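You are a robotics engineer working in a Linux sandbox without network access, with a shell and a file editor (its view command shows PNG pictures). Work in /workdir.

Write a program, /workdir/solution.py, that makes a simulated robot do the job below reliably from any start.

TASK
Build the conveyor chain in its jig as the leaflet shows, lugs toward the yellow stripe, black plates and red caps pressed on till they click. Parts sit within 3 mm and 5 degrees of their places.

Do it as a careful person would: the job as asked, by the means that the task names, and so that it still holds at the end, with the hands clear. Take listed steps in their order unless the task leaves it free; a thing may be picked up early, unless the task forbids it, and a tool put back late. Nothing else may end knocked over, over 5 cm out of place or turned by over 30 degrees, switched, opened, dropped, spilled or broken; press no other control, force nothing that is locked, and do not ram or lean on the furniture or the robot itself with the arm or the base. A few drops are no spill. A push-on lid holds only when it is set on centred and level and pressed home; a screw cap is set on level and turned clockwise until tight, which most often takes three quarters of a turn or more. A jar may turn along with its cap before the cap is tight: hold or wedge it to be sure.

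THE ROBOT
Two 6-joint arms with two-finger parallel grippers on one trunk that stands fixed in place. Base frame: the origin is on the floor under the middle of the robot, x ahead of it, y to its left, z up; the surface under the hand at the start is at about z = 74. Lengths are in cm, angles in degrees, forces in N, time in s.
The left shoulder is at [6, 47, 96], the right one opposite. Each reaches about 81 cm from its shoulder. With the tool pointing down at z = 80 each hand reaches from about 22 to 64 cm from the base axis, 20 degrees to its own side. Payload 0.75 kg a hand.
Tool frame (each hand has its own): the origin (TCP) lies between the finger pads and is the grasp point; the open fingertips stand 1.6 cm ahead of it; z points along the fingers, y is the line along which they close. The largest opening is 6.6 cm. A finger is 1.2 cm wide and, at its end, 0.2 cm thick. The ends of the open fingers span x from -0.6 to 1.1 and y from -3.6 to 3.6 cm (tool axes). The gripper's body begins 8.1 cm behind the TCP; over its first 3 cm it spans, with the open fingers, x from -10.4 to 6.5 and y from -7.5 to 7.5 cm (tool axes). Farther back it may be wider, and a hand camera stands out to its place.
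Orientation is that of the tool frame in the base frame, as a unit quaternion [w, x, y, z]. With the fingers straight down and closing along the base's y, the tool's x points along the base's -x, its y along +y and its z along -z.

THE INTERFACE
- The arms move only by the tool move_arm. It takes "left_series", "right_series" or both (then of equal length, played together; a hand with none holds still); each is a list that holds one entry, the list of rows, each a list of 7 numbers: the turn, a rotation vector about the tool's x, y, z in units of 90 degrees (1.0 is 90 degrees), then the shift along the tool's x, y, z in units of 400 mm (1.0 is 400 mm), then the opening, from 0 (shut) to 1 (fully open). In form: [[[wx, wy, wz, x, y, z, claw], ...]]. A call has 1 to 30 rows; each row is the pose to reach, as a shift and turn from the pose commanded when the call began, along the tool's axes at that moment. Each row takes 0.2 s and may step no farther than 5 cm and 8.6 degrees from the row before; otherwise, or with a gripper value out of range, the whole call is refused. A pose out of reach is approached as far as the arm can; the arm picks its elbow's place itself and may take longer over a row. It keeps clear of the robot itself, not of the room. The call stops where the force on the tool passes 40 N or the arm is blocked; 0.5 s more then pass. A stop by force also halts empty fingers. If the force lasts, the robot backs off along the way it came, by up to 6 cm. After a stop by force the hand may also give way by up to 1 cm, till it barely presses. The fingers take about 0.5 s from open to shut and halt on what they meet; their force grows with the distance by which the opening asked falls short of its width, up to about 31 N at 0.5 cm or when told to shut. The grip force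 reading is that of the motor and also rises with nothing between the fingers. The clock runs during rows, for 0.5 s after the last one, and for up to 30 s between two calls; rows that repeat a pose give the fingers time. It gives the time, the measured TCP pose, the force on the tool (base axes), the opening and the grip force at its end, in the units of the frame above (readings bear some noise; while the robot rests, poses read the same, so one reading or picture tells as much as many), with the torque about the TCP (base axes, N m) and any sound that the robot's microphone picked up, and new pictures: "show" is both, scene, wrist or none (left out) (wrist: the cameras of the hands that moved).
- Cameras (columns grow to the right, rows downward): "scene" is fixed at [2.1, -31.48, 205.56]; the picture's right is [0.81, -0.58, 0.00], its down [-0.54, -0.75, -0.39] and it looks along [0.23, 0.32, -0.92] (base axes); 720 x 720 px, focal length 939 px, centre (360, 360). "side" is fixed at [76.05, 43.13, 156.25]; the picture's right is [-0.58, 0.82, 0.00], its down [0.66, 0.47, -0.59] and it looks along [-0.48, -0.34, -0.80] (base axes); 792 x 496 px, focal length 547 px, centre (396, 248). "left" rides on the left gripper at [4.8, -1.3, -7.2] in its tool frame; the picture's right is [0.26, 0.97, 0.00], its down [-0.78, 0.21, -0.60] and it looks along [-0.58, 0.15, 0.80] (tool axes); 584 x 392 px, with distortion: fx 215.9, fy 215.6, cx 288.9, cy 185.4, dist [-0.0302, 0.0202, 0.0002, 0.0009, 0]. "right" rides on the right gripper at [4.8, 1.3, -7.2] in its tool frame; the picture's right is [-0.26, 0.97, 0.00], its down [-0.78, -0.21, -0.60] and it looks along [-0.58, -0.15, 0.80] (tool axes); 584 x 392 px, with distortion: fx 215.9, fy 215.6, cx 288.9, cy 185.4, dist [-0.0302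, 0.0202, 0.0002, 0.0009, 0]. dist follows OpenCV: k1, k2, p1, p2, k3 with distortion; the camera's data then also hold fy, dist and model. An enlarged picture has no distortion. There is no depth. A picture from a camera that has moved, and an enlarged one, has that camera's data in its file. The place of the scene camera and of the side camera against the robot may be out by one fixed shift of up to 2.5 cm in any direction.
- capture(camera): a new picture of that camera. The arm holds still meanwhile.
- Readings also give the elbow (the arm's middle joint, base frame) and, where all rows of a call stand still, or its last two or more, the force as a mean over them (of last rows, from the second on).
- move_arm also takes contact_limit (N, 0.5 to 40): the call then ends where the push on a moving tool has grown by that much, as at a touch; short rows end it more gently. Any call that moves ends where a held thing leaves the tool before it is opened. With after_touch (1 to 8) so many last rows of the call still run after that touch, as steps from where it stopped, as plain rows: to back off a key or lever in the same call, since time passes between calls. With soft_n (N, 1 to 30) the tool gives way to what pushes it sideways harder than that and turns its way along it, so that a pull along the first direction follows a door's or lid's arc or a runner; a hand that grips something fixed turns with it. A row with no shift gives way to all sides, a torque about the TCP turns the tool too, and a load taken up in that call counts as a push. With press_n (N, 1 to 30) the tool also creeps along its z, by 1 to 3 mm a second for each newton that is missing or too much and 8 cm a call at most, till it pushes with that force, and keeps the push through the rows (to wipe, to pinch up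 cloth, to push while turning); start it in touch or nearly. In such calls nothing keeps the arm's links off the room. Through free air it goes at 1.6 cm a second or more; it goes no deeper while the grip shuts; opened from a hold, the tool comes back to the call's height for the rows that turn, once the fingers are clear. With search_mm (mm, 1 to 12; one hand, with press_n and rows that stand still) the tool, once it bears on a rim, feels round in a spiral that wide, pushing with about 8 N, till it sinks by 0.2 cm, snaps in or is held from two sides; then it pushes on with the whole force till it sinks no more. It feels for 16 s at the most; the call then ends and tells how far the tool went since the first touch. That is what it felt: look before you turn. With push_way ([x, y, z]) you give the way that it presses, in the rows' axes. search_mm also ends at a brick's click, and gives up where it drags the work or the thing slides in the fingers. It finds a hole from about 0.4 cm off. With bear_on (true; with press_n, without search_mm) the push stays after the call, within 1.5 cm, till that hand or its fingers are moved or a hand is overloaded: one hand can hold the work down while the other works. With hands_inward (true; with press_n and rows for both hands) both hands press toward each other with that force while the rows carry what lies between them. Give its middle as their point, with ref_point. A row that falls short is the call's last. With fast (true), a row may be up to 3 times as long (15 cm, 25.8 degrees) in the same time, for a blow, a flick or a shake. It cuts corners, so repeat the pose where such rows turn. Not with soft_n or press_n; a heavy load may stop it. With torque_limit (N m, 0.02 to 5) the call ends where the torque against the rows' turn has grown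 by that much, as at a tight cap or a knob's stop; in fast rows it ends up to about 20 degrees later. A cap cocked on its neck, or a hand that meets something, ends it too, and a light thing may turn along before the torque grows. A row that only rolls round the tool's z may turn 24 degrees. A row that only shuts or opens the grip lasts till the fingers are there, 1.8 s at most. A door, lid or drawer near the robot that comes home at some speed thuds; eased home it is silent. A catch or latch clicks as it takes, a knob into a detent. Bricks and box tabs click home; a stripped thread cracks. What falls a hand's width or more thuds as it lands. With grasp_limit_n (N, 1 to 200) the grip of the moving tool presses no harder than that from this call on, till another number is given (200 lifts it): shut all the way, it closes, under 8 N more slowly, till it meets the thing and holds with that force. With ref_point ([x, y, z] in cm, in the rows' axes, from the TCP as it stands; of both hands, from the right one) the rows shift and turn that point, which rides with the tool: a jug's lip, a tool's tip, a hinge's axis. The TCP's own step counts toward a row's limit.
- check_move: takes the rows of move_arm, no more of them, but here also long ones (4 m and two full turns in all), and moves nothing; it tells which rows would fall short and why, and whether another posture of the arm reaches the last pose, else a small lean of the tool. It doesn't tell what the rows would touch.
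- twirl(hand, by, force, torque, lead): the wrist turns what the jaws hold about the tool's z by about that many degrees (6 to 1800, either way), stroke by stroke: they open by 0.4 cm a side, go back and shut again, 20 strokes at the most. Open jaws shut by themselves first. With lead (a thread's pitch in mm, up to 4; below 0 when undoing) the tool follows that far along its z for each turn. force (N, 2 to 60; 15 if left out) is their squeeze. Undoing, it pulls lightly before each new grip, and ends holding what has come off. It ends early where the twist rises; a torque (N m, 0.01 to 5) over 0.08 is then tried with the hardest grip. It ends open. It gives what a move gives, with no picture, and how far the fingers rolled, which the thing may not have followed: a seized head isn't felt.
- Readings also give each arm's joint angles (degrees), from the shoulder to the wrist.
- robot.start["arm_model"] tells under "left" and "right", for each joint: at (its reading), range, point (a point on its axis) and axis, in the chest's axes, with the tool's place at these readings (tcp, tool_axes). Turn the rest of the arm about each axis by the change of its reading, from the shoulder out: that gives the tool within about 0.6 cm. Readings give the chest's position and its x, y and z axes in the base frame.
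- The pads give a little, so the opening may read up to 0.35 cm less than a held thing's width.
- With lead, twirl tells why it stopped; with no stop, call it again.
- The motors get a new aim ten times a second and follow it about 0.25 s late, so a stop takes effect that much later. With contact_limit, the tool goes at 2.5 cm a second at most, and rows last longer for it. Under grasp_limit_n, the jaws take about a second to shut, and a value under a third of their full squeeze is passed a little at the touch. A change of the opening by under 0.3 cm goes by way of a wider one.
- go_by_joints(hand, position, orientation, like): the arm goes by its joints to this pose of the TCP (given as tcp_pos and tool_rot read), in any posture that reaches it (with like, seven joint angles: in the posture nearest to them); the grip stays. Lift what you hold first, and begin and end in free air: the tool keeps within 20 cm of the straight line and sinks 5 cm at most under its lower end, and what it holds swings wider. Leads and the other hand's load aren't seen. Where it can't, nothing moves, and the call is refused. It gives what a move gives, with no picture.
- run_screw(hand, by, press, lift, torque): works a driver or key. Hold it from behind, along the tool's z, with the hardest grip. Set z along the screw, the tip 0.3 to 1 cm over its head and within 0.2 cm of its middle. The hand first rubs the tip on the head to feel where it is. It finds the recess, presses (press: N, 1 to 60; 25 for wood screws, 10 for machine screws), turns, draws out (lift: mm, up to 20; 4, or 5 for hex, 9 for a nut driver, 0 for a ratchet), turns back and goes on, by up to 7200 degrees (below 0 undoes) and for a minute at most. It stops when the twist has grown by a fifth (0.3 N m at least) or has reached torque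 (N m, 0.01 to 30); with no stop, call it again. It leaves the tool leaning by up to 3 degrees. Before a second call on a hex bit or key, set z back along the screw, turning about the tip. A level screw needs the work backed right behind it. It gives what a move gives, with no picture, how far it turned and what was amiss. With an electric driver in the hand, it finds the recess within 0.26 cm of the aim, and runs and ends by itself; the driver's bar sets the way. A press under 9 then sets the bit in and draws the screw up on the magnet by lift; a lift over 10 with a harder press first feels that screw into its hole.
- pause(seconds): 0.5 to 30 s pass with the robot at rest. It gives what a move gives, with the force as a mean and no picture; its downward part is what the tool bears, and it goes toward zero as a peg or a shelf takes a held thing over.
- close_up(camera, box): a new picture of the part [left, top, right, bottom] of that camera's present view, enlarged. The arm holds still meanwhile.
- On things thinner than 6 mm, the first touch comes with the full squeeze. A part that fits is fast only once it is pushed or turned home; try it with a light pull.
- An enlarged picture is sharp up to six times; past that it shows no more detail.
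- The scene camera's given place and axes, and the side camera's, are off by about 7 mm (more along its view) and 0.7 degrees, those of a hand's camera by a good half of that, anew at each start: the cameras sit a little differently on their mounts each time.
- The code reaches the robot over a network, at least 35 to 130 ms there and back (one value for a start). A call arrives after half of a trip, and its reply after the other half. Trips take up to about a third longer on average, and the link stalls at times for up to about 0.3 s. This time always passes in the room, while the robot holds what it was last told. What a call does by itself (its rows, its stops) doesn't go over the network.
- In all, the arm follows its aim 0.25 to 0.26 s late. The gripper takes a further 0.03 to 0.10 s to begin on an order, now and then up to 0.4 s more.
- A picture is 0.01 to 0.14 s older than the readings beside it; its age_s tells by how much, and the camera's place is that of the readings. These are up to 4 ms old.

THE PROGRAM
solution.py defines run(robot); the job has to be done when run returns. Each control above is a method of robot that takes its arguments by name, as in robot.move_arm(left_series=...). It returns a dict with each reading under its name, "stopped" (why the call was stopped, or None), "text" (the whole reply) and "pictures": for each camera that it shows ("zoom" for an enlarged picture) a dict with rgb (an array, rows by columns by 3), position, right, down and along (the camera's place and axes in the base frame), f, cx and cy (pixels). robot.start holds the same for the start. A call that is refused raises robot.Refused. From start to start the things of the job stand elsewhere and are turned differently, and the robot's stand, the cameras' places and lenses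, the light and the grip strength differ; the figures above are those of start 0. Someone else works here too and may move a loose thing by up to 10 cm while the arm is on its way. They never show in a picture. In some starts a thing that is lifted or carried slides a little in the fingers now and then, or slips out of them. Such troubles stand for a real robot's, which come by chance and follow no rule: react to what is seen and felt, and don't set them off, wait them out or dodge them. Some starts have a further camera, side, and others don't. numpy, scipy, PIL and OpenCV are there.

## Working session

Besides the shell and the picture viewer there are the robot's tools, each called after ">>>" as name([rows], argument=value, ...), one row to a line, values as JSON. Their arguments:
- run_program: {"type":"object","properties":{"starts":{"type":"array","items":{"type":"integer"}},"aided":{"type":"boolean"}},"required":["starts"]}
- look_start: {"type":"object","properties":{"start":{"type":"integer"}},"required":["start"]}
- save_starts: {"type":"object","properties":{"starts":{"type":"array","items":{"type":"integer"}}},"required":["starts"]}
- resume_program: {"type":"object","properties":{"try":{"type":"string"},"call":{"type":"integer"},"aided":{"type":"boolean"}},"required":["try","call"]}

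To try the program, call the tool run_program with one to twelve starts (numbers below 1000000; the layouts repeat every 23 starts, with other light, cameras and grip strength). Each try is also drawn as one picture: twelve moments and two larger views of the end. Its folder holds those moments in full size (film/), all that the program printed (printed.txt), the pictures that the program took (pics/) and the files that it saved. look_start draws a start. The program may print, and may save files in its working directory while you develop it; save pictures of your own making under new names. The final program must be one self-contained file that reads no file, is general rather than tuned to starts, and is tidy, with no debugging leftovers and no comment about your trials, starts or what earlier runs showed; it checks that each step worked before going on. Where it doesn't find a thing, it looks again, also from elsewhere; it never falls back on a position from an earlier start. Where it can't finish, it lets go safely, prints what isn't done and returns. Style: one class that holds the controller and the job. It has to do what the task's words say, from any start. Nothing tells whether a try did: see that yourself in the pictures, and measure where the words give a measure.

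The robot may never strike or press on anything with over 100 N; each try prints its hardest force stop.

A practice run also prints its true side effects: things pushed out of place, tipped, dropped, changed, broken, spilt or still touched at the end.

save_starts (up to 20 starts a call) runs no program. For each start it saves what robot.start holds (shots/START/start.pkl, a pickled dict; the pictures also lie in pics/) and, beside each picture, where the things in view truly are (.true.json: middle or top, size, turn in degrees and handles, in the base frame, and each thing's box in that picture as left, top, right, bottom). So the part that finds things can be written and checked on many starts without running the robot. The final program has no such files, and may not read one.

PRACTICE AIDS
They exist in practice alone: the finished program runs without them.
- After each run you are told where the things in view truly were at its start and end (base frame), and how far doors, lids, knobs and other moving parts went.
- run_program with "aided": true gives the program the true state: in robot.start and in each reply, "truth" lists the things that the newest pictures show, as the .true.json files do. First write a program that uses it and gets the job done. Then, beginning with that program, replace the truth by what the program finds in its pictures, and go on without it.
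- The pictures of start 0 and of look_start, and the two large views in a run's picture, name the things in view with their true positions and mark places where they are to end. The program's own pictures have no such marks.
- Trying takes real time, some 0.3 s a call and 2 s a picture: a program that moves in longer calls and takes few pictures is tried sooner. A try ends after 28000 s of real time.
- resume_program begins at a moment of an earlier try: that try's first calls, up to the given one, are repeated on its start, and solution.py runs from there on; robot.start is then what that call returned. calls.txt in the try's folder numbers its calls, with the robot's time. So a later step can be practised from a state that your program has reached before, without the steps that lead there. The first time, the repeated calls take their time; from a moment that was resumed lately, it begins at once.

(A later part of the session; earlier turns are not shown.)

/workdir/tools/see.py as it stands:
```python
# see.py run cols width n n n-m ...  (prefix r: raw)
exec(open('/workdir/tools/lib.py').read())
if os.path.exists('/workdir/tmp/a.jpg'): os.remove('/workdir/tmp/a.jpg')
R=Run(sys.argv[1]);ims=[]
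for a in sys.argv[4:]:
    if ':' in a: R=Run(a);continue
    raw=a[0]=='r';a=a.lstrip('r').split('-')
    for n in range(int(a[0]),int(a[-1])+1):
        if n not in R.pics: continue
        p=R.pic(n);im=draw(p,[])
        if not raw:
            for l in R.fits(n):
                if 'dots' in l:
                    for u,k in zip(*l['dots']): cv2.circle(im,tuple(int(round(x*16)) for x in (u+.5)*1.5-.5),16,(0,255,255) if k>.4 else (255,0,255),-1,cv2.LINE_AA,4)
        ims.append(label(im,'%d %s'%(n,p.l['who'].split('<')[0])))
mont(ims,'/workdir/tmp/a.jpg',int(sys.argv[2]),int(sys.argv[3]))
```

>>> run_program(starts=[215,222,230,231,233,235,236,240,242,244,248,249], aided=true)

```text
start 215: the program ran to its end; ended at 1208 s after 814 calls; force stops 0; side effects: none; picture: runs/039_start215/film.png
truly, at the start (base frame, cm): pin link middle [48.5, 53.6, 76.1], turned 47.0 degrees; lug plate middle [34.6, -20.5, 75.4], turned 66.0 degrees; pin link middle [52.4, 4.2, 76.1], turned 137.0 degrees; lug plate middle [44.8, -17.3, 76.4], turned -74.0 degrees; bush link middle [31.1, 49.4, 75.2], turned -97.0 degrees; bush link middle [23.8, 26.6, 75.2], turned -104.0 degrees; bush link middle [32.9, 36.7, 75.2], turned -91.0 degrees; white chain roller middle [33.2, 16.5, 74.8], turned -144.0 degrees; white chain roller middle [32.1, 9.3, 74.8], turned -55.0 degrees; white chain roller middle [33.9, 0.3, 74.8], turned -122.0 degrees; white chain roller middle [28.0, -11.8, 74.8], turned -66.0 degrees; white chain roller middle [61.4, -16.6, 74.8], turned -97.0 degrees; white chain roller middle [51.0, -7.9, 74.8], turned 83.0 degrees; red pin cap middle [53.8, -29.9, 74.6], turned 9.0 degrees; red pin cap middle [54.0, -18.3, 74.6],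 turned 141.0 degrees; red pin cap middle [26.6, 18.3, 74.6], turned -161.0 degrees
truly, at the end (base frame, cm): pin link middle [42.2, 14.7, 77.7], turned -90.0 degrees; lug plate middle [42.7, 4.6, 79.4], turned -90.0 degrees; pin link middle [42.2, 4.6, 77.7], turned 90.0 degrees; lug plate middle [42.7, 14.7, 79.4], turned -90.0 degrees; bush link middle [42.2, 19.8, 77.2], turned -90.0 degrees; bush link middle [42.2, -0.5, 77.2], turned 90.0 degrees; bush link middle [42.2, 9.6, 77.2], turned 90.0 degrees; white chain roller middle [42.2, 22.4, 77.2], turned -134.0 degrees; white chain roller middle [42.1, 17.3, 77.2], turned 57.0 degrees; white chain roller middle [42.2, 12.2, 77.2], turned -110.0 degrees; white chain roller middle [42.2, 7.1, 77.2], turned 6.0 degrees; white chain roller middle [42.2, -3.0, 77.2], turned -145.0 degrees; white chain roller middle [42.2, 2.0, 77.2], turned 94.0 degrees; red pin cap middle [42.2, 2.0, 79.5], turned 86.0 degrees; red pin cap middle [42.2, 12.2, 79.5], turned 135.0 degrees; red pin cap middle [42.2, 17.3, 79.5], turned 92.0 degrees
built 20 calls 814 sim 1208 real 2088 cpu 213

start 222: the program ran to its end; ended at 1216 s after 798 calls; force stops 0; side effects: none; picture: runs/039_start222/film.png
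truly, at the start (base frame, cm): pin link middle [62.8, 44.2, 76.1], turned 95.0 degrees; lug plate middle [44.6, -21.7, 75.2], turned -107.0 degrees; pin link middle [60.6, 4.1, 76.1], turned -73.0 degrees; lug plate middle [49.2, -36.0, 75.2], turned 56.0 degrees; bush link middle [40.7, 45.2, 75.2], turned -105.0 degrees; bush link middle [36.5, 35.8, 75.2], turned -112.0 degrees; bush link middle [30.3, 31.0, 75.2], turned -76.0 degrees; white chain roller middle [32.8, 6.2, 74.8], turned 3.0 degrees; white chain roller middle [30.2, 10.9, 74.8], turned 87.0 degrees; white chain roller middle [33.3, -33.3, 74.8], turned -54.0 degrees; white chain roller middle [54.6, 16.6, 74.8], turned 50.0 degrees; white chain roller middle [38.0, 8.5, 74.8], turned 152.0 degrees; white chain roller middle [34.7, 18.8, 74.8], turned -81.0 degrees; red pin cap middle [40.1, 2.2, 74.6], turned 95.0 degrees; red pin cap middle [60.7, -7.4, 74.6], turned 57.0 degrees; red pin cap middle [33.1, -8.2, 74.6], turned 123.0 degrees
truly, at the end (base frame, cm): pin link middle [47.2, 9.8, 77.7], turned 90.0 degrees; lug plate middle [47.7, 9.7, 79.4], turned -90.0 degrees; pin link middle [47.2, -0.4, 77.7], turned 90.0 degrees; lug plate middle [47.7, -0.4, 79.4], turned -90.0 degrees; bush link middle [47.2, 14.8, 77.2], turned 90.0 degrees; bush link middle [47.2, 4.7, 77.2], turned 90.0 degrees; bush link middle [47.2, -5.5, 77.2], turned 90.0 degrees; white chain roller middle [47.2, -3.0, 77.2], turned 0.0 degrees; white chain roller middle [47.2, 12.3, 77.2], turned -39.0 degrees; white chain roller middle [47.2, -8.1, 77.2], turned 156.0 degrees; white chain roller middle [47.2, 7.2, 77.2], turned -16.0 degrees; white chain roller middle [47.2, 2.1, 77.2], turned 86.0 degrees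; white chain roller middle [47.2, 17.3, 77.2], turned 54.0 degrees; red pin cap middle [47.2, 12.3, 79.5], turned 113.0 degrees; red pin cap middle [47.2, -3.0, 79.5], turned 38.0 degrees; red pin cap middle [47.2, 7.2, 79.5], turned 138.0 degrees
built 20 calls 798 sim 1216 real 2057 cpu 213

start 230: the program ran to its end; ended at 983 s after 758 calls; force stops 0; side effects: none; picture: runs/039_start230/film.png
truly, at the start (base frame, cm): pin link middle [53.6, 12.6, 76.1], turned -33.0 degrees; lug plate middle [35.9, -24.3, 76.4], turned -100.0 degrees; pin link middle [25.2, 14.3, 76.1], turned 56.0 degrees; lug plate middle [43.3, -25.7, 76.4], turned -103.0 degrees; bush link middle [31.3, 41.1, 75.2], turned -93.0 degrees; bush link middle [30.5, 30.4, 75.2], turned -94.0 degrees; bush link middle [24.2, 37.9, 75.2], turned -80.0 degrees; white chain roller middle [34.1, -13.8, 74.8], turned -100.0 degrees; white chain roller middle [49.0, 19.1, 74.8], turned -102.0 degrees; white chain roller middle [30.9, -8.3, 74.8], turned 50.0 degrees; white chain roller middle [35.5, 17.4, 74.8], turned 45.0 degrees; white chain roller middle [52.6, -28.6, 74.8], turned -93.0 degrees; white chain roller middle [26.2, -2.1, 74.8], turned 130.0 degrees; red pin cap middle [30.3, 5.8, 74.6], turned -44.0 degrees; red pin cap middle [53.8, -23.7, 74.6], turned -129.0 degrees; red pin cap middle [24.8, -36.3, 74.6], turned -121.0 degrees
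truly, at the end (base frame, cm): pin link middle [42.2, -0.4, 77.7], turned 90.0 degrees; lug plate middle [42.7, -0.4, 79.4], turned -90.0 degrees; pin link middle [42.2, 9.7, 77.7], turned -90.0 degrees; lug plate middle [42.7, 9.7, 79.4], turned -90.0 degrees; bush link middle [42.2, 14.8, 77.2], turned 90.0 degrees; bush link middle [42.2, 4.6, 77.2], turned 90.0 degrees; bush link middle [42.2, -5.5, 77.2], turned 90.0 degrees; white chain roller middle [42.2, -3.0, 77.2], turned 169.0 degrees; white chain roller middle [42.2, 17.3, 77.2], turned 146.0 degrees; white chain roller middle [42.1, 2.1, 77.2], turned 119.0 degrees; white chain roller middle [42.2, 12.3, 77.2], turned 175.0 degrees; white chain roller middle [42.2, -8.1, 77.2], turned -63.0 degrees; white chain roller middle [42.2, 7.2, 77.2], turned -142.0 degrees; red pin cap middle [42.2, 12.3, 79.5], turned 64.0 degrees; red pin cap middle [42.2, 2.1, 79.5], turned -160.0 degrees; red pin cap middle [42.2, -3.0, 79.5], turned 47.0 degrees
built 20 calls 758 sim 983 real 1753 cpu 120

start 231: the program ran to its end; ended at 1464 s after 928 calls; force stops 0; side effects: none; picture: runs/039_start231/film.png
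truly, at the start (base frame, cm): pin link middle [54.2, 48.1, 76.1], turned 52.0 degrees; lug plate middle [56.7, -36.7, 75.0], turned -166.0 degrees; pin link middle [53.7, -7.2, 76.1], turned -32.0 degrees; lug plate middle [38.7, -13.7, 75.0], turned 146.0 degrees; bush link middle [44.4, 47.1, 75.2], turned -72.0 degrees; bush link middle [35.9, 25.3, 75.2], turned -114.0 degrees; bush link middle [36.4, 40.8, 75.2], turned -76.0 degrees; white chain roller middle [58.4, 0.6, 74.8], turned 180.0 degrees; white chain roller middle [45.6, 26.4, 74.8], turned -147.0 degrees; white chain roller middle [28.1, 15.2, 74.8], turned 102.0 degrees; white chain roller middle [37.7, -1.6, 74.8], turned 29.0 degrees; white chain roller middle [56.9, 18.4, 74.8], turned 141.0 degrees; white chain roller middle [56.3, 12.2, 74.8], turned -169.0 degrees; red pin cap middle [51.9, -15.6, 74.6], turned 143.0 degrees; red pin cap middle [47.4, -33.6, 74.6], turned -42.0 degrees; red pin cap middle [35.0, 11.2, 74.6], turned 5.0 degrees
truly, at the end (base frame, cm): pin link middle [47.2, 9.7, 77.7], turned 90.0 degrees; lug plate middle [47.7, -0.5, 79.4], turned -90.0 degrees; pin link middle [47.2, -0.4, 77.7], turned -90.0 degrees; lug plate middle [47.7, 9.7, 79.4], turned -90.0 degrees; bush link middle [47.2, 14.8, 77.2], turned 90.0 degrees; bush link middle [47.2, -5.5, 77.2], turned -90.0 degrees; bush link middle [47.2, 4.6, 77.2], turned 90.0 degrees; white chain roller middle [47.2, -8.1, 77.2], turned -155.0 degrees; white chain roller middle [47.2, 17.3, 77.2], turned 125.0 degrees; white chain roller middle [47.2, 12.3, 77.2], turned -105.0 degrees; white chain roller middle [47.2, -3.0, 77.2], turned 39.0 degrees; white chain roller middle [47.2, 7.1, 77.2],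 turned 113.0 degrees; white chain roller middle [47.1, 2.1, 77.2], turned -179.0 degrees; red pin cap middle [47.2, 7.2, 79.5], turned 118.0 degrees; red pin cap middle [47.2, -3.0, 79.5], turned 114.0 degrees; red pin cap middle [47.2, 12.3, 79.5], turned -52.0 degrees
Recovering: stopped in row 8 (left hand): the held thing left the tool; the commanded pose is now the measured one.
Recovering: the bush link has slid in the fingers.
built 20 calls 928 sim 1464 real 2392 cpu 259

start 233: the program ran to its end; ended at 1179 s after 802 calls; force stops 0; side effects: none; picture: runs/039_start233/film.png
truly, at the start (base frame, cm): pin link middle [56.7, 9.9, 76.1], turned -137.0 degrees; lug plate middle [72.3, -22.3, 75.0], turned -66.0 degrees; pin link middle [31.2, -21.0, 76.1], turned 85.0 degrees; lug plate middle [55.6, -26.5, 76.4], turned -86.0 degrees; bush link middle [36.3, 45.7, 75.2], turned -103.0 degrees; bush link middle [38.6, 32.8, 75.2], turned -81.0 degrees; bush link middle [30.6, 30.6, 75.2], turned -56.0 degrees; white chain roller middle [35.1, 10.5, 74.8], turned 49.0 degrees; white chain roller middle [39.8, -0.5, 74.8], turned 117.0 degrees; white chain roller middle [32.0, -1.3, 74.8], turned -8.0 degrees; white chain roller middle [57.6, 20.2, 74.8], turned 44.0 degrees; white chain roller middle [39.8, -19.3, 74.8], turned 74.0 degrees; white chain roller middle [29.2, 8.8, 74.8], turned 174.0 degrees; red pin cap middle [37.8, -30.7, 74.6], turned -89.0 degrees; red pin cap middle [31.8, -5.7, 74.6], turned 72.0 degrees; red pin cap middle [43.8, -39.7, 74.6], turned 108.0 degrees
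truly, at the end (base frame, cm): pin link middle [47.2, 9.7, 77.7], turned -90.0 degrees; lug plate middle [47.7, -0.4, 79.4], turned -90.0 degrees; pin link middle [47.2, -0.4, 77.7], turned -90.0 degrees; lug plate middle [47.7, 9.7, 79.4], turned -90.0 degrees; bush link middle [47.2, 14.8, 77.2], turned 90.0 degrees; bush link middle [47.2, 4.7, 77.2], turned 90.0 degrees; bush link middle [47.2, -5.5, 77.2], turned 90.0 degrees; white chain roller middle [47.2, 17.4, 77.2], turned 59.0 degrees; white chain roller middle [47.2, -3.0, 77.2], turned 106.0 degrees; white chain roller middle [47.2, 2.1, 77.2], turned 24.0 degrees; white chain roller middle [47.2, 7.2, 77.2], turned 15.0 degrees; white chain roller middle [47.2, -8.0, 77.2], turned -154.0 degrees; white chain roller middle [47.2, 12.3, 77.2], turned -75.0 degrees; red pin cap middle [47.2, 2.1, 79.5], turned 62.0 degrees; red pin cap middle [47.2, 12.3, 79.5], turned 82.0 degrees; red pin cap middle [47.2, -2.9, 79.5], turned -21.0 degrees
built 20 calls 802 sim 1178 real 1972 cpu 163

start 235: the program ran to its end; ended at 1125 s after 787 calls; force stops 0; side effects: none; picture: runs/039_start235/film.png
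truly, at the start (base frame, cm): pin link middle [29.4, 25.0, 76.1], turned -94.0 degrees; lug plate middle [45.1, -24.7, 76.4], turned -77.0 degrees; pin link middle [24.0, 24.4, 76.1], turned -93.0 degrees; lug plate middle [30.8, -21.8, 75.0], turned -87.0 degrees; bush link middle [35.1, 51.7, 75.2], turned -74.0 degrees; bush link middle [30.6, 39.3, 75.2], turned -89.0 degrees; bush link middle [26.2, 43.6, 75.2], turned -87.0 degrees; white chain roller middle [30.7, -0.9, 74.8], turned -123.0 degrees; white chain roller middle [50.6, 6.0, 74.8], turned -72.0 degrees; white chain roller middle [34.6, 6.8, 74.8], turned 167.0 degrees; white chain roller middle [56.1, 16.2, 74.8], turned 31.0 degrees; white chain roller middle [51.4, -8.9, 74.8], turned -129.0 degrees; white chain roller middle [42.1, -13.4, 74.8], turned 77.0 degrees; red pin cap middle [53.0, -1.6, 74.6], turned 36.0 degrees; red pin cap middle [29.6, 6.8, 74.6], turned 50.0 degrees; red pin cap middle [23.0, -6.4, 74.6], turned 149.0 degrees
truly, at the end (base frame, cm): pin link middle [42.2, 14.8, 77.7], turned 90.0 degrees; lug plate middle [42.7, 4.6, 79.4], turned -90.0 degrees; pin link middle [42.2, 4.6, 77.7], turned 90.0 degrees; lug plate middle [42.7, 14.7, 79.4], turned -90.0 degrees; bush link middle [42.2, 19.8, 77.2], turned -90.0 degrees; bush link middle [42.2, 9.7, 77.2], turned 90.0 degrees; bush link middle [42.2, -0.5, 77.2], turned 90.0 degrees; white chain roller middle [42.2, 12.2, 77.2], turned -90.0 degrees; white chain roller middle [42.1, 7.1, 77.2], turned -59.0 degrees; white chain roller middle [42.2, 22.4, 77.2], turned 30.0 degrees; white chain roller middle [42.2, 17.3, 77.2], turned -75.0 degrees; white chain roller middle [42.2, -3.0, 77.2], turned -116.0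 degrees; white chain roller middle [42.2, 2.0, 77.2], turned 153.0 degrees; red pin cap middle [42.2, 2.0, 79.5], turned 9.0 degrees; red pin cap middle [42.2, 17.3, 79.5], turned 160.0 degrees; red pin cap middle [42.2, 7.1, 79.5], turned -73.0 degrees
Recovering: stopped in row 7 (left hand): the held thing left the tool; the commanded pose is now the measured one.
built 20 calls 787 sim 1125 real 1902 cpu 158

start 236: the program ran to its end; ended at 1607 s after 1009 calls; force stops 0; side effects: none; picture: runs/039_start236/film.png
truly, at the start (base frame, cm): pin link middle [67.1, 45.0, 76.1], turned -152.0 degrees; lug plate middle [46.9, -20.2, 76.4], turned -75.0 degrees; pin link middle [30.4, 25.0, 76.1], turned -41.0 degrees; lug plate middle [60.0, -15.6, 75.3], turned -152.0 degrees; bush link middle [40.5, 52.7, 75.2], turned -126.0 degrees; bush link middle [39.6, 28.0, 75.2], turned -110.0 degrees; bush link middle [31.2, 39.6, 75.2], turned -107.0 degrees; white chain roller middle [33.8, -9.8, 74.8], turned -158.0 degrees; white chain roller middle [53.5, -29.5, 74.8], turned 52.0 degrees; white chain roller middle [60.3, -8.3, 74.8], turned 118.0 degrees; white chain roller middle [40.8, -6.8, 74.8], turned 76.0 degrees; white chain roller middle [59.3, 2.3, 74.8], turned 160.0 degrees; white chain roller middle [34.3, 12.3, 74.8], turned -66.0 degrees; red pin cap middle [28.1, -13.1, 74.6], turned -108.0 degrees; red pin cap middle [30.5, -25.7, 74.6], turned 60.0 degrees; red pin cap middle [53.4, -9.4, 74.6], turned -30.0 degrees
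truly, at the end (base frame, cm): pin link middle [47.2, 4.6, 77.7], turned -90.0 degrees; lug plate middle [47.7, 14.7, 79.4], turned -90.0 degrees; pin link middle [47.2, 14.8, 77.7], turned 90.0 degrees; lug plate middle [47.7, 4.6, 79.4], turned -90.0 degrees; bush link middle [47.2, 19.8, 77.2], turned -90.0 degrees; bush link middle [47.2, -0.5, 77.2], turned 90.0 degrees; bush link middle [47.2, 9.7, 77.2], turned 90.0 degrees; white chain roller middle [47.2, 2.0, 77.2], turned 139.0 degrees; white chain roller middle [47.1, 7.1, 77.2], turned 126.0 degrees; white chain roller middle [47.1, 12.2, 77.2], turned 123.0 degrees; white chain roller middle [47.2, -3.1, 77.2], turned -149.0 degrees; white chain roller middle [47.2, 22.4, 77.2], turned 41.0 degrees; red pin cap middle [47.2, 12.2, 79.5], turned 32.0 degrees; red pin cap middle [47.2, 2.0, 79.5], turned -132.0 degrees; red pin cap middle [47.2, 7.1, 79.5], turned 17.0 degrees; red pin cap middle [47.2, 17.3, 79.5], turned -154.0 degrees
Recovering: the pin link was lost from sight.
Recovering: the jig was not made out.
Recovering: the cap was not made out in the fingers.
built 20 calls 1009 sim 1607 real 2592 cpu 296

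start 240: the program ran to its end; ended at 1236 s after 868 calls; force stops 0; side effects: none; picture: runs/039_start240/film.png
truly, at the start (base frame, cm): pin link middle [58.3, 30.5, 76.1], turned 169.0 degrees; lug plate middle [39.8, -17.4, 76.4], turned -89.0 degrees; pin link middle [42.0, 2.0, 76.1], turned 87.0 degrees; lug plate middle [52.6, -17.3, 75.4], turned 179.0 degrees; bush link middle [36.8, 52.1, 75.2], turned -83.0 degrees; bush link middle [37.4, 32.7, 75.2], turned -99.0 degrees; bush link middle [30.3, 35.2, 75.2], turned -104.0 degrees; white chain roller middle [31.3, 7.0, 74.8], turned 157.0 degrees; white chain roller middle [40.6, -30.0, 74.8], turned -48.0 degrees; white chain roller middle [39.2, 15.6, 74.8], turned -98.0 degrees; white chain roller middle [39.3, 24.1, 74.8], turned -6.0 degrees; white chain roller middle [60.5, 23.2, 74.8], turned -74.0 degrees; white chain roller middle [56.2, 7.0, 74.8], turned 115.0 degrees; red pin cap middle [30.0, 16.6, 74.6], turned -48.0 degrees; red pin cap middle [40.1, 19.9, 74.6], turned 100.0 degrees; red pin cap middle [41.3, 10.2, 74.6], turned -178.0 degrees
truly, at the end (base frame, cm): pin link middle [47.2, 19.7, 77.7], turned 90.0 degrees; lug plate middle [47.7, 19.7, 79.4], turned -90.0 degrees; pin link middle [47.2, 9.6, 77.7], turned 90.0 degrees; lug plate middle [47.7, 9.6, 79.4], turned -90.0 degrees; bush link middle [47.2, 24.8, 77.2], turned -90.0 degrees; bush link middle [47.2, 14.7, 77.2], turned 90.0 degrees; bush link middle [47.2, 4.5, 77.2], turned 91.0 degrees; white chain roller middle [47.2, 17.2, 77.2], turned -94.0 degrees; white chain roller middle [47.2, 2.0, 77.2], turned 84.0 degrees; white chain roller middle [47.1, 22.3, 77.2],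 turned -87.0 degrees; white chain roller middle [47.2, 27.4, 77.2], turned -135.0 degrees; white chain roller middle [47.2, 12.1, 77.2], turned -83.0 degrees; white chain roller middle [47.1, 7.0, 77.2], turned 127.0 degrees; red pin cap middle [47.2, 17.2, 79.5], turned -155.0 degrees; red pin cap middle [47.2, 22.3, 79.5], turned -44.0 degrees; red pin cap middle [47.2, 12.1, 79.5], turned -166.0 degrees
Recovering: stopped in row 2 (right hand): the held thing left the tool; the commanded pose is now the measured one.
built 20 calls 868 sim 1236 real 2199 cpu 235

start 242: the program ran to its end; ended at 1220 s after 832 calls; force stops 0; side effects: none; picture: runs/039_start242/film.png
truly, at the start (base frame, cm): pin link middle [24.8, 37.4, 76.1], turned -19.0 degrees; lug plate middle [40.2, -13.1, 75.2], turned 22.0 degrees; pin link middle [29.4, -5.0, 76.1], turned -30.0 degrees; lug plate middle [49.7, -19.4, 76.4], turned -93.0 degrees; bush link middle [34.3, 51.3, 75.2], turned -98.0 degrees; bush link middle [31.8, 29.1, 75.2], turned -76.0 degrees; bush link middle [25.8, 46.1, 75.2], turned -105.0 degrees; white chain roller middle [53.5, 6.8, 74.8], turned -52.0 degrees; white chain roller middle [49.7, 15.1, 74.8], turned -108.0 degrees; white chain roller middle [30.9, 4.8, 74.8], turned -42.0 degrees; white chain roller middle [66.2, -14.2, 74.8], turned 23.0 degrees; white chain roller middle [32.9, 13.8, 74.8], turned -22.0 degrees; white chain roller middle [33.0, -16.6, 74.8], turned 5.0 degrees; red pin cap middle [29.3, -30.1, 74.6], turned 166.0 degrees; red pin cap middle [41.8, -31.3, 74.6], turned -169.0 degrees; red pin cap middle [48.3, 1.1, 74.6], turned -104.0 degrees
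truly, at the end (base frame, cm): pin link middle [42.2, 4.6, 77.7], turned 90.0 degrees; lug plate middle [42.7, 14.7, 79.4], turned -90.0 degrees; pin link middle [42.2, 14.7, 77.7], turned 90.0 degrees; lug plate middle [42.7, 4.5, 79.4], turned -90.0 degrees; bush link middle [42.2, 19.8, 77.2], turned -90.0 degrees; bush link middle [42.2, -0.5, 77.2], turned 90.0 degrees; bush link middle [42.2, 9.6, 77.2], turned 90.0 degrees; white chain roller middle [42.2, 7.1, 77.2], turned 0.0 degrees; white chain roller middle [42.2, 17.3, 77.2], turned -156.0 degrees; white chain roller middle [42.2, 12.1, 77.2], turned 69.0 degrees; white chain roller middle [42.2, -3.1, 77.2], turned -5.0 degrees; white chain roller middle [42.2, 22.4, 77.2], turned 9.0 degrees; white chain roller middle [42.2, 2.0, 77.2], turned 116.0 degrees; red pin cap middle [42.2, 7.1, 79.5], turned -64.0 degrees; red pin cap middle [42.2, 2.0, 79.5], turned -58.0 degrees; red pin cap middle [42.2, 17.3, 79.5], turned -51.0 degrees
built 20 calls 832 sim 1220 real 2132 cpu 213

start 244: the program ran to its end; ended at 1202 s after 801 calls; force stops 0; side effects: none; picture: runs/039_start244/film.png
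truly, at the start (base frame, cm): pin link middle [38.2, 20.7, 76.1], turned 38.0 degrees; lug plate middle [44.5, -20.5, 75.4], turned -62.0 degrees; pin link middle [59.8, 6.6, 76.1], turned -125.0 degrees; lug plate middle [55.0, -23.3, 76.4], turned -103.0 degrees; bush link middle [38.6, 42.2, 75.2], turned -104.0 degrees; bush link middle [38.5, 30.7, 75.2], turned -103.0 degrees; bush link middle [30.4, 35.3, 75.2], turned -62.0 degrees; white chain roller middle [30.2, 3.7, 74.8], turned -25.0 degrees; white chain roller middle [29.7, 23.3, 74.8], turned 11.0 degrees; white chain roller middle [32.6, -14.5, 74.8], turned 160.0 degrees; white chain roller middle [59.6, -10.1, 74.8], turned 82.0 degrees; white chain roller middle [37.2, 0.2, 74.8], turned 58.0 degrees; white chain roller middle [30.1, -28.7, 74.8], turned -129.0 degrees; red pin cap middle [60.3, -1.5, 74.6], turned 41.0 degrees; red pin cap middle [40.0, -5.2, 74.6], turned 65.0 degrees; red pin cap middle [51.8, -13.6, 74.6], turned 114.0 degrees
truly, at the end (base frame, cm): pin link middle [47.2, 9.7, 77.7], turned -90.0 degrees; lug plate middle [47.7, 9.7, 79.4], turned -90.0 degrees; pin link middle [47.2, -0.4, 77.7], turned -90.0 degrees; lug plate middle [47.7, -0.4, 79.4], turned -90.0 degrees; bush link middle [47.2, 14.8, 77.2], turned 90.0 degrees; bush link middle [47.2, 4.6, 77.2], turned 89.0 degrees; bush link middle [47.2, -5.5, 77.2], turned 90.0 degrees; white chain roller middle [47.2, 12.3, 77.2], turned 69.0 degrees; white chain roller middle [47.2, 17.3, 77.2], turned -115.0 degrees; white chain roller middle [47.1, 2.1, 77.2], turned 74.0 degrees; white chain roller middle [47.2, -8.0, 77.2], turned 77.0 degrees; white chain roller middle [47.2, 7.1, 77.2], turned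 70.0 degrees; white chain roller middle [47.1, -3.0, 77.2], turned 86.0 degrees; red pin cap middle [47.2, -3.0, 79.5], turned 51.0 degrees; red pin cap middle [47.2, 12.3, 79.5], turned 120.0 degrees; red pin cap middle [47.2, 7.2, 79.5], turned 89.0 degrees
built 20 calls 801 sim 1202 real 2130 cpu 205

start 248: the program ran to its end; ended at 1084 s after 796 calls; force stops 0; side effects: none; picture: runs/039_start248/film.png
truly, at the start (base frame, cm): pin link middle [53.7, 16.8, 76.1], turned -67.0 degrees; lug plate middle [59.7, -21.2, 75.0], turned 82.0 degrees; pin link middle [54.5, 7.0, 76.1], turned 107.0 degrees; lug plate middle [36.3, -16.0, 75.2], turned -94.0 degrees; bush link middle [27.5, 50.1, 75.2], turned -115.0 degrees; bush link middle [25.7, 28.7, 75.2], turned -106.0 degrees; bush link middle [24.8, 39.9, 75.2], turned -59.0 degrees; white chain roller middle [28.5, 17.2, 74.8], turned 37.0 degrees; white chain roller middle [38.1, -29.1, 74.8], turned 134.0 degrees; white chain roller middle [28.0, -15.8, 74.8], turned 5.0 degrees; white chain roller middle [52.7, 26.3, 74.8], turned 92.0 degrees; white chain roller middle [35.1, 22.0, 74.8], turned -13.0 degrees; white chain roller middle [34.6, 11.8, 74.8], turned -83.0 degrees; red pin cap middle [24.4, 6.3, 74.6], turned 83.0 degrees; red pin cap middle [52.8, -8.9, 74.6], turned -63.0 degrees; red pin cap middle [48.4, -8.1, 74.6], turned -48.0 degrees
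truly, at the end (base frame, cm): pin link middle [42.2, 14.7, 77.7], turned -90.0 degrees; lug plate middle [42.7, 14.7, 79.4], turned -90.0 degrees; pin link middle [42.2, 4.6, 77.7], turned 90.0 degrees; lug plate middle [42.7, 4.5, 79.4], turned -90.0 degrees; bush link middle [42.2, 19.8, 77.2], turned -90.0 degrees; bush link middle [42.2, -0.5, 77.2], turned 90.0 degrees; bush link middle [42.2, 9.6, 77.2], turned 90.0 degrees; white chain roller middle [42.2, 12.2, 77.2], turned -94.0 degrees; white chain roller middle [42.2, -3.0, 77.2], turned 23.0 degrees; white chain roller middle [42.2, 2.0, 77.2], turned -109.0 degrees; white chain roller middle [42.2, 22.4, 77.2], turned -179.0 degrees; white chain roller middle [42.2, 17.3, 77.2], turned 157.0 degrees; white chain roller middle [42.2, 7.1, 77.2], turned -75.0 degrees; red pin cap middle [42.2, 17.3, 79.5], turned 137.0 degrees; red pin cap middle [42.2, 2.0, 79.5], turned -55.0 degrees; red pin cap middle [42.2, 7.1, 79.5], turned -101.0 degrees
built 20 calls 796 sim 1084 real 1962 cpu 134

start 249: the program ran to its end; ended at 1237 s after 833 calls; force stops 0; side effects: none; picture: runs/039_start249/film.png
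truly, at the start (base frame, cm): pin link middle [29.7, 25.8, 76.1], turned -126.0 degrees; lug plate middle [54.3, -24.2, 76.4], turned -89.0 degrees; pin link middle [33.8, -1.7, 76.1], turned 120.0 degrees; lug plate middle [61.8, -24.1, 76.4], turned -92.0 degrees; bush link middle [37.0, 41.7, 75.2], turned -94.0 degrees; bush link middle [37.0, 24.0, 75.2], turned -97.0 degrees; bush link middle [28.2, 35.3, 75.2], turned -86.0 degrees; white chain roller middle [42.3, -19.2, 74.8], turned 88.0 degrees; white chain roller middle [57.4, 10.8, 74.8], turned 105.0 degrees; white chain roller middle [27.0, -9.1, 74.8], turned -58.0 degrees; white chain roller middle [55.6, -6.4, 74.8], turned 67.0 degrees; white chain roller middle [34.7, 11.4, 74.8], turned 171.0 degrees; white chain roller middle [39.1, -31.1, 74.8], turned 46.0 degrees; red pin cap middle [29.0, 8.1, 74.6], turned -153.0 degrees; red pin cap middle [28.1, 1.4, 74.6], turned 86.0 degrees; red pin cap middle [35.8, -22.0, 74.6], turned 82.0 degrees
truly, at the end (base frame, cm): pin link middle [47.2, 9.8, 77.7], turned 90.0 degrees; lug plate middle [47.7, 9.7, 79.4], turned -90.0 degrees; pin link middle [47.2, -0.4, 77.7], turned 90.0 degrees; lug plate middle [47.7, -0.4, 79.4], turned -90.0 degrees; bush link middle [47.2, 14.8, 77.2], turned 90.0 degrees; bush link middle [47.2, -5.5, 77.2], turned 90.0 degrees; bush link middle [47.2, 4.7, 77.2], turned 90.0 degrees; white chain roller middle [47.2, 2.1, 77.2], turned 180.0 degrees; white chain roller middle [47.2, 12.3, 77.2], turned 132.0 degrees; white chain roller middle [47.1, 7.2, 77.2], turned -30.0 degrees; white chain roller middle [47.2, -8.1, 77.2], turned 35.0 degrees; white chain roller middle [47.2, 17.4, 77.2], turned -99.0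 degrees; white chain roller middle [47.2, -3.0, 77.2], turned -47.0 degrees; red pin cap middle [47.2, 12.3, 79.5], turned 20.0 degrees; red pin cap middle [47.2, 7.2, 79.5], turned 75.0 degrees; red pin cap middle [47.2, 2.1, 79.5], turned 169.0 degrees
built 20 calls 833 sim 1237 real 2108 cpu 184
```

```bash
cd /workdir; cp -r src keep/src039; W=420 ./sq 039; for d in runs/039_*; do echo -n "$(basename $d | cut -c10-) clicks $(grep -E 'SEATED (black|cap)' $d/log.txt | grep -c click)/$(grep -cE 'SEATED (black|cap)' $d/log.txt) fing "; grep 'fit other find_fingers' $d/log.txt | grep -oE 's=[0-9.]+' | tr '\n' ' '; echo; done
```

```text
start215: [2363242] 
start222: [2363242] | P3 l120>(14) r139 ok | B0 l165 {176 found (39.04 51.19 73.97 y76.9 t1.1)} l176 ok | K4 l557>(15) r574 ok 
start230: [2363242] 
start231: [2363242] | P1 l89 !99:stopped in row 8 (left hand): held! {109 found (51.98 46.89 74.18 y44.8 t0.7)} l109 ok | P3 r140>(13) r161 ok | B4 l269(6) !288:B has slid in fingers! l296 ok | R5 l522>(10) r542 ok | K4 l649>(14) r668 ok 
start233: [2363242] | L3 r627>(25) r647 ok 
start235: [2363242] | B4 l228 !241:stopped in row 7 (left hand): held! {251 found (25.21 43.78 73.90 y87.7 t1.1)} l251 ok 
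start236: [2363242] | P1 l105 !110:P was lost from sight! l112 {120 found (35.98 16.82 74.00 y-41.6 t0.6)} l120 ok | R2 l390 seat0.46 | R5 l509>(11) r530 ok | L1 r681>(6) l700 !738:jig was not made out! ok | L3 r745 r749 ok | C2 l812 !854:C was not made out in fingers! l864 {874 found (35.83 2.97 74.58 y-102.7 t90.0)} l874> l893 ok 
start240: [2363242] | R4 l409 seat0.50 | K4 l549(14) ok | L3 r634>(6) !649:stopped in row 2 (right hand): hel! {671 found (34.95 -2.02 74.03 y-89.6 t0.4)} l671 ok {748 tamp [0.01 0.   0.1 ]} {758 tamped 0.15 False} ok 
start242: [2363242] 
start244: [2363242] | R4 r409 seat0.48 | C4 r753>(12) r771 ok
start248: [2363242] 
start249: [2363242] | K4 l565>(11) r582 ok 
215 clicks 7/7 fing s=0.97 s=0.91 s=0.91 s=0.90 s=0.93 s=0.95 
222 clicks 7/7 fing s=0.95 s=0.95 s=0.96 s=0.92 
230 clicks 7/7 fing s=0.93 s=0.94 s=0.94 s=0.91 
231 clicks 7/7 fing s=0.94 s=0.95 s=0.91 s=0.93 
233 clicks 7/7 fing s=0.96 s=0.97 s=0.90 s=0.93 
235 clicks 7/7 fing s=0.95 s=0.94 s=0.96 s=0.91 
236 clicks 7/7 fing s=0.90 s=0.93 s=0.94 s=0.91 
240 clicks 6/8 fing s=0.95 s=0.97 s=0.92 s=0.93 
242 clicks 7/7 fing s=0.91 s=0.93 s=0.93 s=0.96 
244 clicks 7/7 fing s=0.94 s=0.94 s=0.94 s=0.95 
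248 clicks 7/7 fing s=0.91 s=0.93 s=0.96 s=0.92 
249 clicks 7/7 fing s=0.95 s=0.96 s=0.93 s=0.91 
```

```bash
cd /workdir; W=150 ./lg 039:240 733 760 'try|miss|fit jig' | cut -c1-165 | head -48; echo; W=150 ./lg 039:236 716 746 'try|miss|fit' | cut -c1-165 | head -44
```

```text
[733] l land<enter<insert 9 (49.77 20.69 81.36 y-168.3 t0.8) lag [ 0.2 -0.2 1.1 -0.5 -0.7 0.2] F [-2.8, 2.1, 3.5] w 1.4
[734] l bear<enter<insert 3 (49.86 20.72 81.28 y-168.2 t1.1) lag [ 0. -0. 1.2 -0.4 -0.3 0.1] F [2.0, -0.7, 6.3] w 1.4
[735] fit cap watch_held<watch_seat<enter s=0.78 n=74 (49.67 20.63 79.39 y11.8 t0.3) <0.0 -0.0 0.0 | -0.00 0.00 -0.01>
[735] ENTRY cap [1] 3.7 0 h=3.42 <0.2 -0.2 0.1 | -0.01 -0.09 0.62> 
[736] l move<press_home<insert 2 (49.89 20.69 80.74 y-168.2 t1.6) lag [-0.2 0.3 1.5 -0.1 -0.4 -0.4] F [2.6, -0.8, 10.0] w 1.4
[737] fit cap watch_held<watch_seat<press_home s=0.71 n=74 (49.75 20.61 78.92 y11.8 t1.0) <0.1 -0.1 0.0 | 0.00 0.00 0.01>
[737] PUSH 5 h=2.93 
[738] l move<press_home<insert 3 (49.91 20.70 80.63 y-168.2 t1.7) lag [-0.2 0.4 1.9 -0.3 -0.8 -0.2] F [1.4, -0.1, 16.9] w 1.4
[739] fit cap watch_held<watch_seat<press_home s=0.68 n=74 (49.80 20.60 78.85 y11.8 t1.0) <-0.0 0.3 -0.0 | -0.00 -0.00 0.01>
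[739] PUSH 9 h=2.85 
[740] l move<press_home<insert 5 (49.88 20.70 80.64 y-168.2 t2.0) lag [-0.2 0.5 1.8 -0.2 -0.5 -0.3] F [4.2, -1.7, 14.4] w 1.4
[741] fit cap watch_held<watch_seat<press_home s=0.68 n=74 (49.78 20.58 78.89 y11.8 t1.0) <-0.0 0.2 -0.0 | -0.00 0.00 -0.00>
[741] PUSH 12 h=2.87 
[742] l move<leave<insert 2 (49.86 20.71 80.65 y-168.1 t2.0) lag [-0.1 -1.4 1.1 -0.2 -0.6 -0.1] F [1.1, -0.7, 0.6] w 1.4
[743] l set_opening<let_go<leave 1 (49.82 20.66 80.65 y-168.0 t2.1) lag [-0.2 -1.4 1. 0.1 -0.6 -0.2] F [2.5, -1.6, -1.3] w 2.3
[744] l move<leave<insert 3 (49.83 20.72 84.18 y-167.9 t2.0) lag [-0.1 -2.2 0.5 -0.1 -0.5 -0.2] F [0.3, -0.9, -4.0] w 2.3
[745] l set_opening<check_seat<step 1 (49.87 20.70 84.38 y-168.0 t2.2) lag [-0.1 -1.9 0.5 -0.1 -0.5 -0.3] F [3.2, -2.2, -2.6] w 6.58
[746] fit cap shows<check_seat<step s=0.78 n=111 (49.77 20.60 78.81 y-88.4 t0.1) <0.1 0.0 0.0 | -0.02 -0.02 0.01>
[746] SEATED cap [1] 0.78 111.0 
[748] fit cap sight<tamp<check_seat s=0.71 n=111 (49.79 20.60 78.90 y-88.4 t0.2) <0.0 0.2 -0.0 | 0.00 -0.01 -0.10>
[748] fit cap sight<tamp<check_seat s=0.71 n=111 (49.79 20.60 78.90 y-88.3 t0.0) <0.1 0.3 -0.0 | -0.06 0.01 -0.08>
[748] fit cap sight<tamp<check_seat s=0.72 n=111 (49.79 20.60 78.90 y-88.3 t0.2) <0.0 0.2 -0.0 | -0.00 0.00 -0.00>
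[748] fit other sight<tamp<check_seat s=0.00 n=24 (49.79 20.60 79.91 y91.6 t179.8) <-0.0 -0.0 0.0 | -0.00 0.00 0.00>
[748] NOTE tamp [0.01 0. 0.1 ]
[749] l set_opening<tamp<check_seat 1 (49.92 20.65 84.41 y-168.1 t2.3) lag [-0.1 -1.9 0.6 -0. -0.6 -0.3] F [3.4, -2.7, -1.7] w 0.0
[750] l land<settle<tamp 6 (49.83 20.69 83.09 y-168.0 t2.4) lag [ 0.2 -0.3 1.2 -0.6 -0.9 0.3] F [1.9, -0.9, 1.6] w 0.0
[751] l land<tamp<check_seat 9 (49.85 20.68 81.62 y-168.0 t2.4) lag [ 0.3 -0.1 1.2 -0.8 -1. 0.6] F [-0.9, 0.7, 6.3] w 0.0
[752] l bear<tamp<check_seat 4 (49.86 20.69 81.59 y-167.9 t2.6) lag [ 0.1 0.3 1.4 -0.2 -0.8 0.1] F [-3.6, 2.0, 14.8] w 0.0
[753] l bear<tamp<check_seat 4 (49.87 20.69 81.57 y-167.9 t2.6) lag [-0. 0.6 1.7 0. -0.8 -0.1] F [1.0, -0.1, 14.5] w 0.0
[754] l bear<tamp<check_seat 4 (49.88 20.70 81.57 y-168.0 t2.7) lag [ 0. 1.1 1.9 -0. -0.6 -0.1] F [-0.3, -0.4, 22.9] w 0.0
[755] l bear<tamp<check_seat 4 (49.88 20.69 81.57 y-168.1 t2.7) lag [ 0. 1.5 2.2 -0. -0.5 -0.2] F [3.6, -0.5, 20.3] w 0.0
[756] l bear<tamp<check_seat 4 (49.87 20.70 81.56 y-167.9 t2.7) lag [ 0. 1.9 2.4 -0. -0.4 -0. ] F [0.4, -0.1, 24.5] w 0.0
[757] l move<tamp<check_seat 5 (49.91 20.70 85.09 y-167.9 t2.9) lag [-0. -2. 0.3 -0.1 -0.1 -0.3] F [0.8, -1.8, -3.0] w 0.0
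[758] l set_opening<tamp<check_seat 1 (49.90 20.70 85.14 y-167.9 t2.8) lag [-0.1 -2. 0.4 0. -0.3 -0.3] F [0.7, 0.1, -3.7] w 6.6
[758] NOTE tamped 0.15 False
[759] fit cap shows<check_seat<step s=0.80 n=111 (49.77 20.61 78.81 y-88.4 t0.0) <0.0 0.0 0.0 | -0.01 -0.01 0.01>
[759] SEATED cap [1] 0.80 111.0 
[759] PLAN cap [2] left cost 0.5 (32.54 14.44 74.00 y-0.0 t0.0) tool (32.64 14.27 75.85 y-60.0 t8.0) w 1.5 3.1 True (49.93 15.54 78.80 y-88.4 t0.0)
[760] l swing<travel<approach 17 (32.85 14.37 82.74 y-60.2 t8.2) lag [-0.2 -0.2 1. -0.3 -0.7 -0.5] F [0.2, -0.5, 2.2] w 6.6

[717] l land<settle<line_up 6 (49.18 14.61 82.10 y87.3 t0.6) lag [ 0.2 -0.1 0.7 -0.9 -0.8 0.4] F [-1.4, 0.9, 1.6] w 0.32
[718] l land<settle<line_up 7 (49.34 14.43 82.26 y87.4 t0.7) lag [ 0.1 0. 0.4 -0.7 -0.3 0.2] F [-0.1, -1.2, 1.1] w 0.32
[719] l land<settle<line_up 7 (49.27 14.22 82.24 y87.2 t0.8) lag [ 0.2 -0.3 0.8 -0.6 -0.4 0.2] F [1.3, -1.1, 0.2] w 0.32
[720] l land<settle<line_up 7 (49.16 14.45 82.50 y87.5 t0.5) lag [ 0.3 0.2 0.3 -0.8 -0.5 0.4] F [0.5, -0.5, 2.4] w 0.32
[722] l land<settle<line_up 6 (49.40 14.41 82.50 y87.7 t0.7) lag [ 0.2 0. 0.7 -0.9 -0.5 0.7] F [0.6, -1.0, 1.1] w 0.32
[723] l land<settle<line_up 7 (49.26 14.41 82.44 y87.5 t1.1) lag [ 0.1 -0.1 1.1 -0.6 -1.1 0.5] F [-0.6, 0.6, 1.1] w 0.32
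[725] l land<settle<line_up 7 (49.37 14.34 82.30 y87.2 t0.9) lag [ 0.2 -0.5 1.6 -0.8 -1.1 0.3] F [1.4, -0.6, 1.3] w 0.32
[726] l land<settle<line_up 7 (49.20 14.50 82.42 y87.4 t1.2) lag [ 0. -0. 1. -0.5 -1.1 0.2] F [0.4, -1.2, 1.9] w 0.32
[727] l land<settle<line_up 7 (49.17 14.51 82.27 y87.2 t0.9) lag [ 0.1 0. 0.6 -0.7 -0.8 0.1] F [-1.0, 1.0, 1.9] w 0.32
[728] l land<settle<line_up 7 (49.14 14.37 82.13 y87.5 t1.1) lag [ 0.1 0.1 0.1 -0.5 -0.1 0.3] F [1.3, -1.9, 1.6] w 0.32
[730] l land<settle<line_up 7 (49.40 14.28 82.43 y87.3 t0.8) lag [ 0.2 -0.3 1.3 -0.7 -1. 0.1] F [1.9, -0.5, 0.4] w 0.32
[731] l land<settle<line_up 7 (49.24 14.40 82.50 y87.5 t1.0) lag [ 0.1 0. 0.9 -0.5 -0.8 0.2] F [0.8, -1.1, 0.8] w 0.32
[732] 0
[733] l land<enter<insert 9 (49.28 14.39 81.87 y87.7 t1.2) lag [ 0.1 -0. 1.1 -0.4 -0.9 0.3] F [2.3, -2.0, 6.1] w 0.32
[734] l bear<enter<insert 3 (49.35 14.35 81.71 y87.6 t1.3) lag [ 0. 0.4 0.9 -0.2 -0.1 0.1] F [4.3, -3.4, 5.9] w 0.32
[735] MORE 0.14
[736] l rub<enter<insert 28 (49.17 14.33 81.18 y87.5 t1.1) lag [ 0.2 -0.3 1.1 -0.4 -0.3 0.4] F [0.2, 0.5, -0.8] w 0.32
[738] TROUBLE the jig was not made out
[739] l move<leave<recover 1 (49.19 14.31 81.18 y87.6 t1.1) lag [-0. -1.4 1.3 -0.3 -0.7 -0.1] F [7.4, -5.0, -1.9] w 0.32
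[740] l set_opening<let_go<leave 1 (49.17 14.33 81.17 y87.6 t1.2) lag [-0. -1.4 1.3 -0.2 -0.8 -0.2] F [5.9, -5.0, -1.6] w 1.24
[741] l move<leave<recover 3 (49.08 14.36 84.68 y87.6 t1.2) lag [-0. -1.8 -0. -0.3 -0.3 -0.1] F [3.4, -1.3, -3.2] w 1.24
[742] l free<recover<step 3 (49.19 14.26 87.17 y87.9 t1.2) lag [ 0. -2. 0.5 -0.4 -0.6 0.3] F [1.3, -0.3, -2.5] w 1.24
[743] l free<recover<step 3 (49.19 14.23 89.73 y87.8 t1.2) lag [ 0. -1.9 0.3 -0.4 -0.6 0.3] F [1.3, -0.3, -2.9] w 1.24
[744] l set_opening<check_seat<step 1 (49.23 14.22 90.01 y87.8 t1.2) lag [-0. -1.6 0.3 -0.4 -0.5 0.2] F [5.9, -4.8, -1.2] w 6.56
[745] SEATED lug plate [1, 2] 0.87 155.20577793303653 
[745] PLAN lug plate [3, 4] right cost 4.1 (57.32 -15.79 75.62 y-155.7 t7.5) tool (57.63 -17.68 78.04 y26.6 t25.9) w 0.33 1.9300000000000002 True (46.
[746] l swing<park<travel 12 (31.90 40.02 98.26 y0.2 t1.1) lag [ 0.1 -0.6 0.3 0.1 0.5 0.4] F [4.1, -2.0, -0.4] w 6.56
```

```bash
cd /workdir; W=150 ./lg 039:236 712 746 'try|miss' | grep 'fit jig' | cut -c1-140 | head -30; python3 tools/see.py 039:236 2 640 737 738; grep -B12 "jig was not made" runs/037_start211/log.txt | grep "fit jig" | cut -c1-140
```

```text
[715] fit jig locate<look_at_jig<insert s=0.72 n=245 (46.98 9.33 76.02 y-92.6 t0.0) <0.0 -0.0 -0.0 | -0.02 -0.01 0.02>
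[716] fit jig locate<watch_seat<insert s=0.71 n=243 (47.00 9.33 76.01 y-92.6 t0.0) <-0.0 -0.0 -0.0 | -0.00 -0.01 0.01>
[721] fit jig locate<watch_seat<line_up s=0.61 n=215 (47.01 9.32 76.01 y-92.5 t0.0) <-0.0 -0.0 -0.0 | 0.01 -0.01 0.01>
[724] fit jig locate<watch_seat<line_up s=0.63 n=214 (47.00 9.33 76.01 y-92.5 t0.0) <0.0 -0.0 -0.0 | -0.00 -0.00 0.01>
[729] fit jig locate<watch_seat<line_up s=0.62 n=210 (46.99 9.33 76.01 y-92.5 t0.0) <0.0 -0.0 -0.0 | -0.01 -0.01 0.01>
[732] fit jig locate<watch_seat<line_up s=0.63 n=213 (46.98 9.33 76.01 y-92.5 t0.0) <0.0 -0.0 -0.0 | -0.02 -0.00 0.01>
[735] fit jig locate<watch_seat<enter s=0.57 n=221 (47.00 9.33 76.02 y-92.5 t0.0) <-0.0 -0.0 -0.0 | -0.00 -0.00 0.02>
[735] fit jig locate<watch_seat<enter s=0.61 n=218 (47.00 9.32 76.06 y-92.6 t0.1) <-0.0 -0.1 -0.0 | 0.00 -0.02 0.06>
[735] fit jig <genexpr><locate<watch_seat s=0.57 n=221 (47.00 9.33 76.02 y-92.5 t0.0) <-0.0 -0.0 -0.0 | -0.00 -0.00 0.02>
[735] fit jig <genexpr><locate<watch_seat s=0.60 n=219 (47.00 9.32 76.06 y-92.6 t0.1) <-0.0 -0.1 -0.0 | 0.00 -0.01 0.06>
[737] fit jig locate<watch_seat<enter s=0.40 n=218 (47.01 9.33 76.01 y-92.5 t0.0) <0.0 -0.0 0.0 | 0.01 -0.01 0.01>
[737] fit jig locate<watch_seat<enter s=0.46 n=219 (47.02 9.28 76.16 y-92.5 t0.1) <-0.1 -0.1 0.0 | 0.02 -0.05 0.16>
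[737] fit jig <genexpr><locate<watch_seat s=0.40 n=218 (47.01 9.33 76.01 y-92.5 t0.0) <0.0 -0.0 0.0 | 0.01 -0.01 0.01>
[737] fit jig <genexpr><locate<watch_seat s=0.48 n=218 (47.02 9.28 76.17 y-92.6 t0.2) <-0.1 -0.1 -0.0 | 0.02 -0.06 0.17>
[738] fit jig locate<look_at_jig<watch_seat s=0.41 n=231 (47.01 9.34 76.02 y-92.5 t0.0) <0.0 -0.0 0.0 | 0.01 0.00 0.02>
[738] fit jig locate<look_at_jig<watch_seat s=0.50 n=235 (47.01 9.28 76.15 y-92.5 t0.1) <-0.1 -0.1 0.0 | 0.01 -0.05 0.15>
[738] fit jig <genexpr><locate<look_at_jig s=0.42 n=231 (47.01 9.34 76.02 y-92.5 t0.0) <0.0 -0.0 0.0 | 0.01 0.00 0.02>
[738] fit jig <genexpr><locate<look_at_jig s=0.50 n=234 (47.01 9.28 76.15 y-92.5 t0.1) <-0.1 -0.1 -0.0 | 0.01 -0.05 0.15>
[745] fit jig locate<shows<check_seat s=0.71 n=561 (46.98 9.30 76.01 y-92.6 t0.0) <-0.0 0.0 -0.0 | -0.02 -0.03 0.01>
[602]   fit jig locate<look_at_jig<insert s=0.66 n=350 (47.08 3.64 75.97 y-88.5 t0.3) <-0.0 -0.3 0.3 | 0.41 0.31 -0.03>
[602]   fit jig <genexpr><locate<look_at_jig s=0.61 n=347 (47.10 3.61 75.94 y-88.6 t0.3) <-0.0 -0.3 0.1 | 0.43 0.28 -0.06>
[602]   fit jig <genexpr><locate<look_at_jig s=0.66 n=347 (47.08 3.64 75.97 y-88.5 t0.3) <-0.1 -0.3 0.3 | 0.41 0.31 -0.03>
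[603]   fit jig locate<watch_seat<insert s=0.06 n=315 (46.67 3.33 76.00 y-88.7 t0.0) <0.0 0.0 -0.0 | 0.00 -0.00 0.00>
[603]   fit jig locate<watch_seat<insert s=0.06 n=315 (46.67 3.32 76.00 y-88.7 t0.0) <0.0 0.0 -0.0 | 0.00 -0.01 -0.00>
[603]   fit jig <genexpr><locate<watch_seat s=0.06 n=315 (46.67 3.33 76.00 y-88.7 t0.0) <0.0 0.0 -0.0 | 0.00 -0.00 0.00>
[603]   fit jig <genexpr><locate<watch_seat s=0.06 n=315 (46.67 3.32 76.00 y-88.7 t0.0) <0.0 0.0 -0.0 | 0.01 -0.01 -0.00>
[604]   fit jig locate<look_at_jig<watch_seat s=0.06 n=359 (46.67 3.33 76.00 y-88.7 t0.0) <0.0 0.0 -0.0 | 0.00 -0.00 0.00>
[604]   fit jig locate<look_at_jig<watch_seat s=0.06 n=360 (46.67 3.33 76.00 y-88.7 t0.0) <-0.0 -0.0 -0.0 | 0.00 -0.00 0.00>
[604]   fit jig <genexpr><locate<look_at_jig s=0.06 n=359 (46.67 3.33 76.00 y-88.7 t0.0) <0.0 0.0 -0.0 | 0.00 -0.00 0.00>
[604]   fit jig <genexpr><locate<look_at_jig s=0.06 n=359 (46.67 3.33 76.01 y-88.7 t0.0) <0.0 0.0 -0.0 | 0.00 -0.00 0.01>
```

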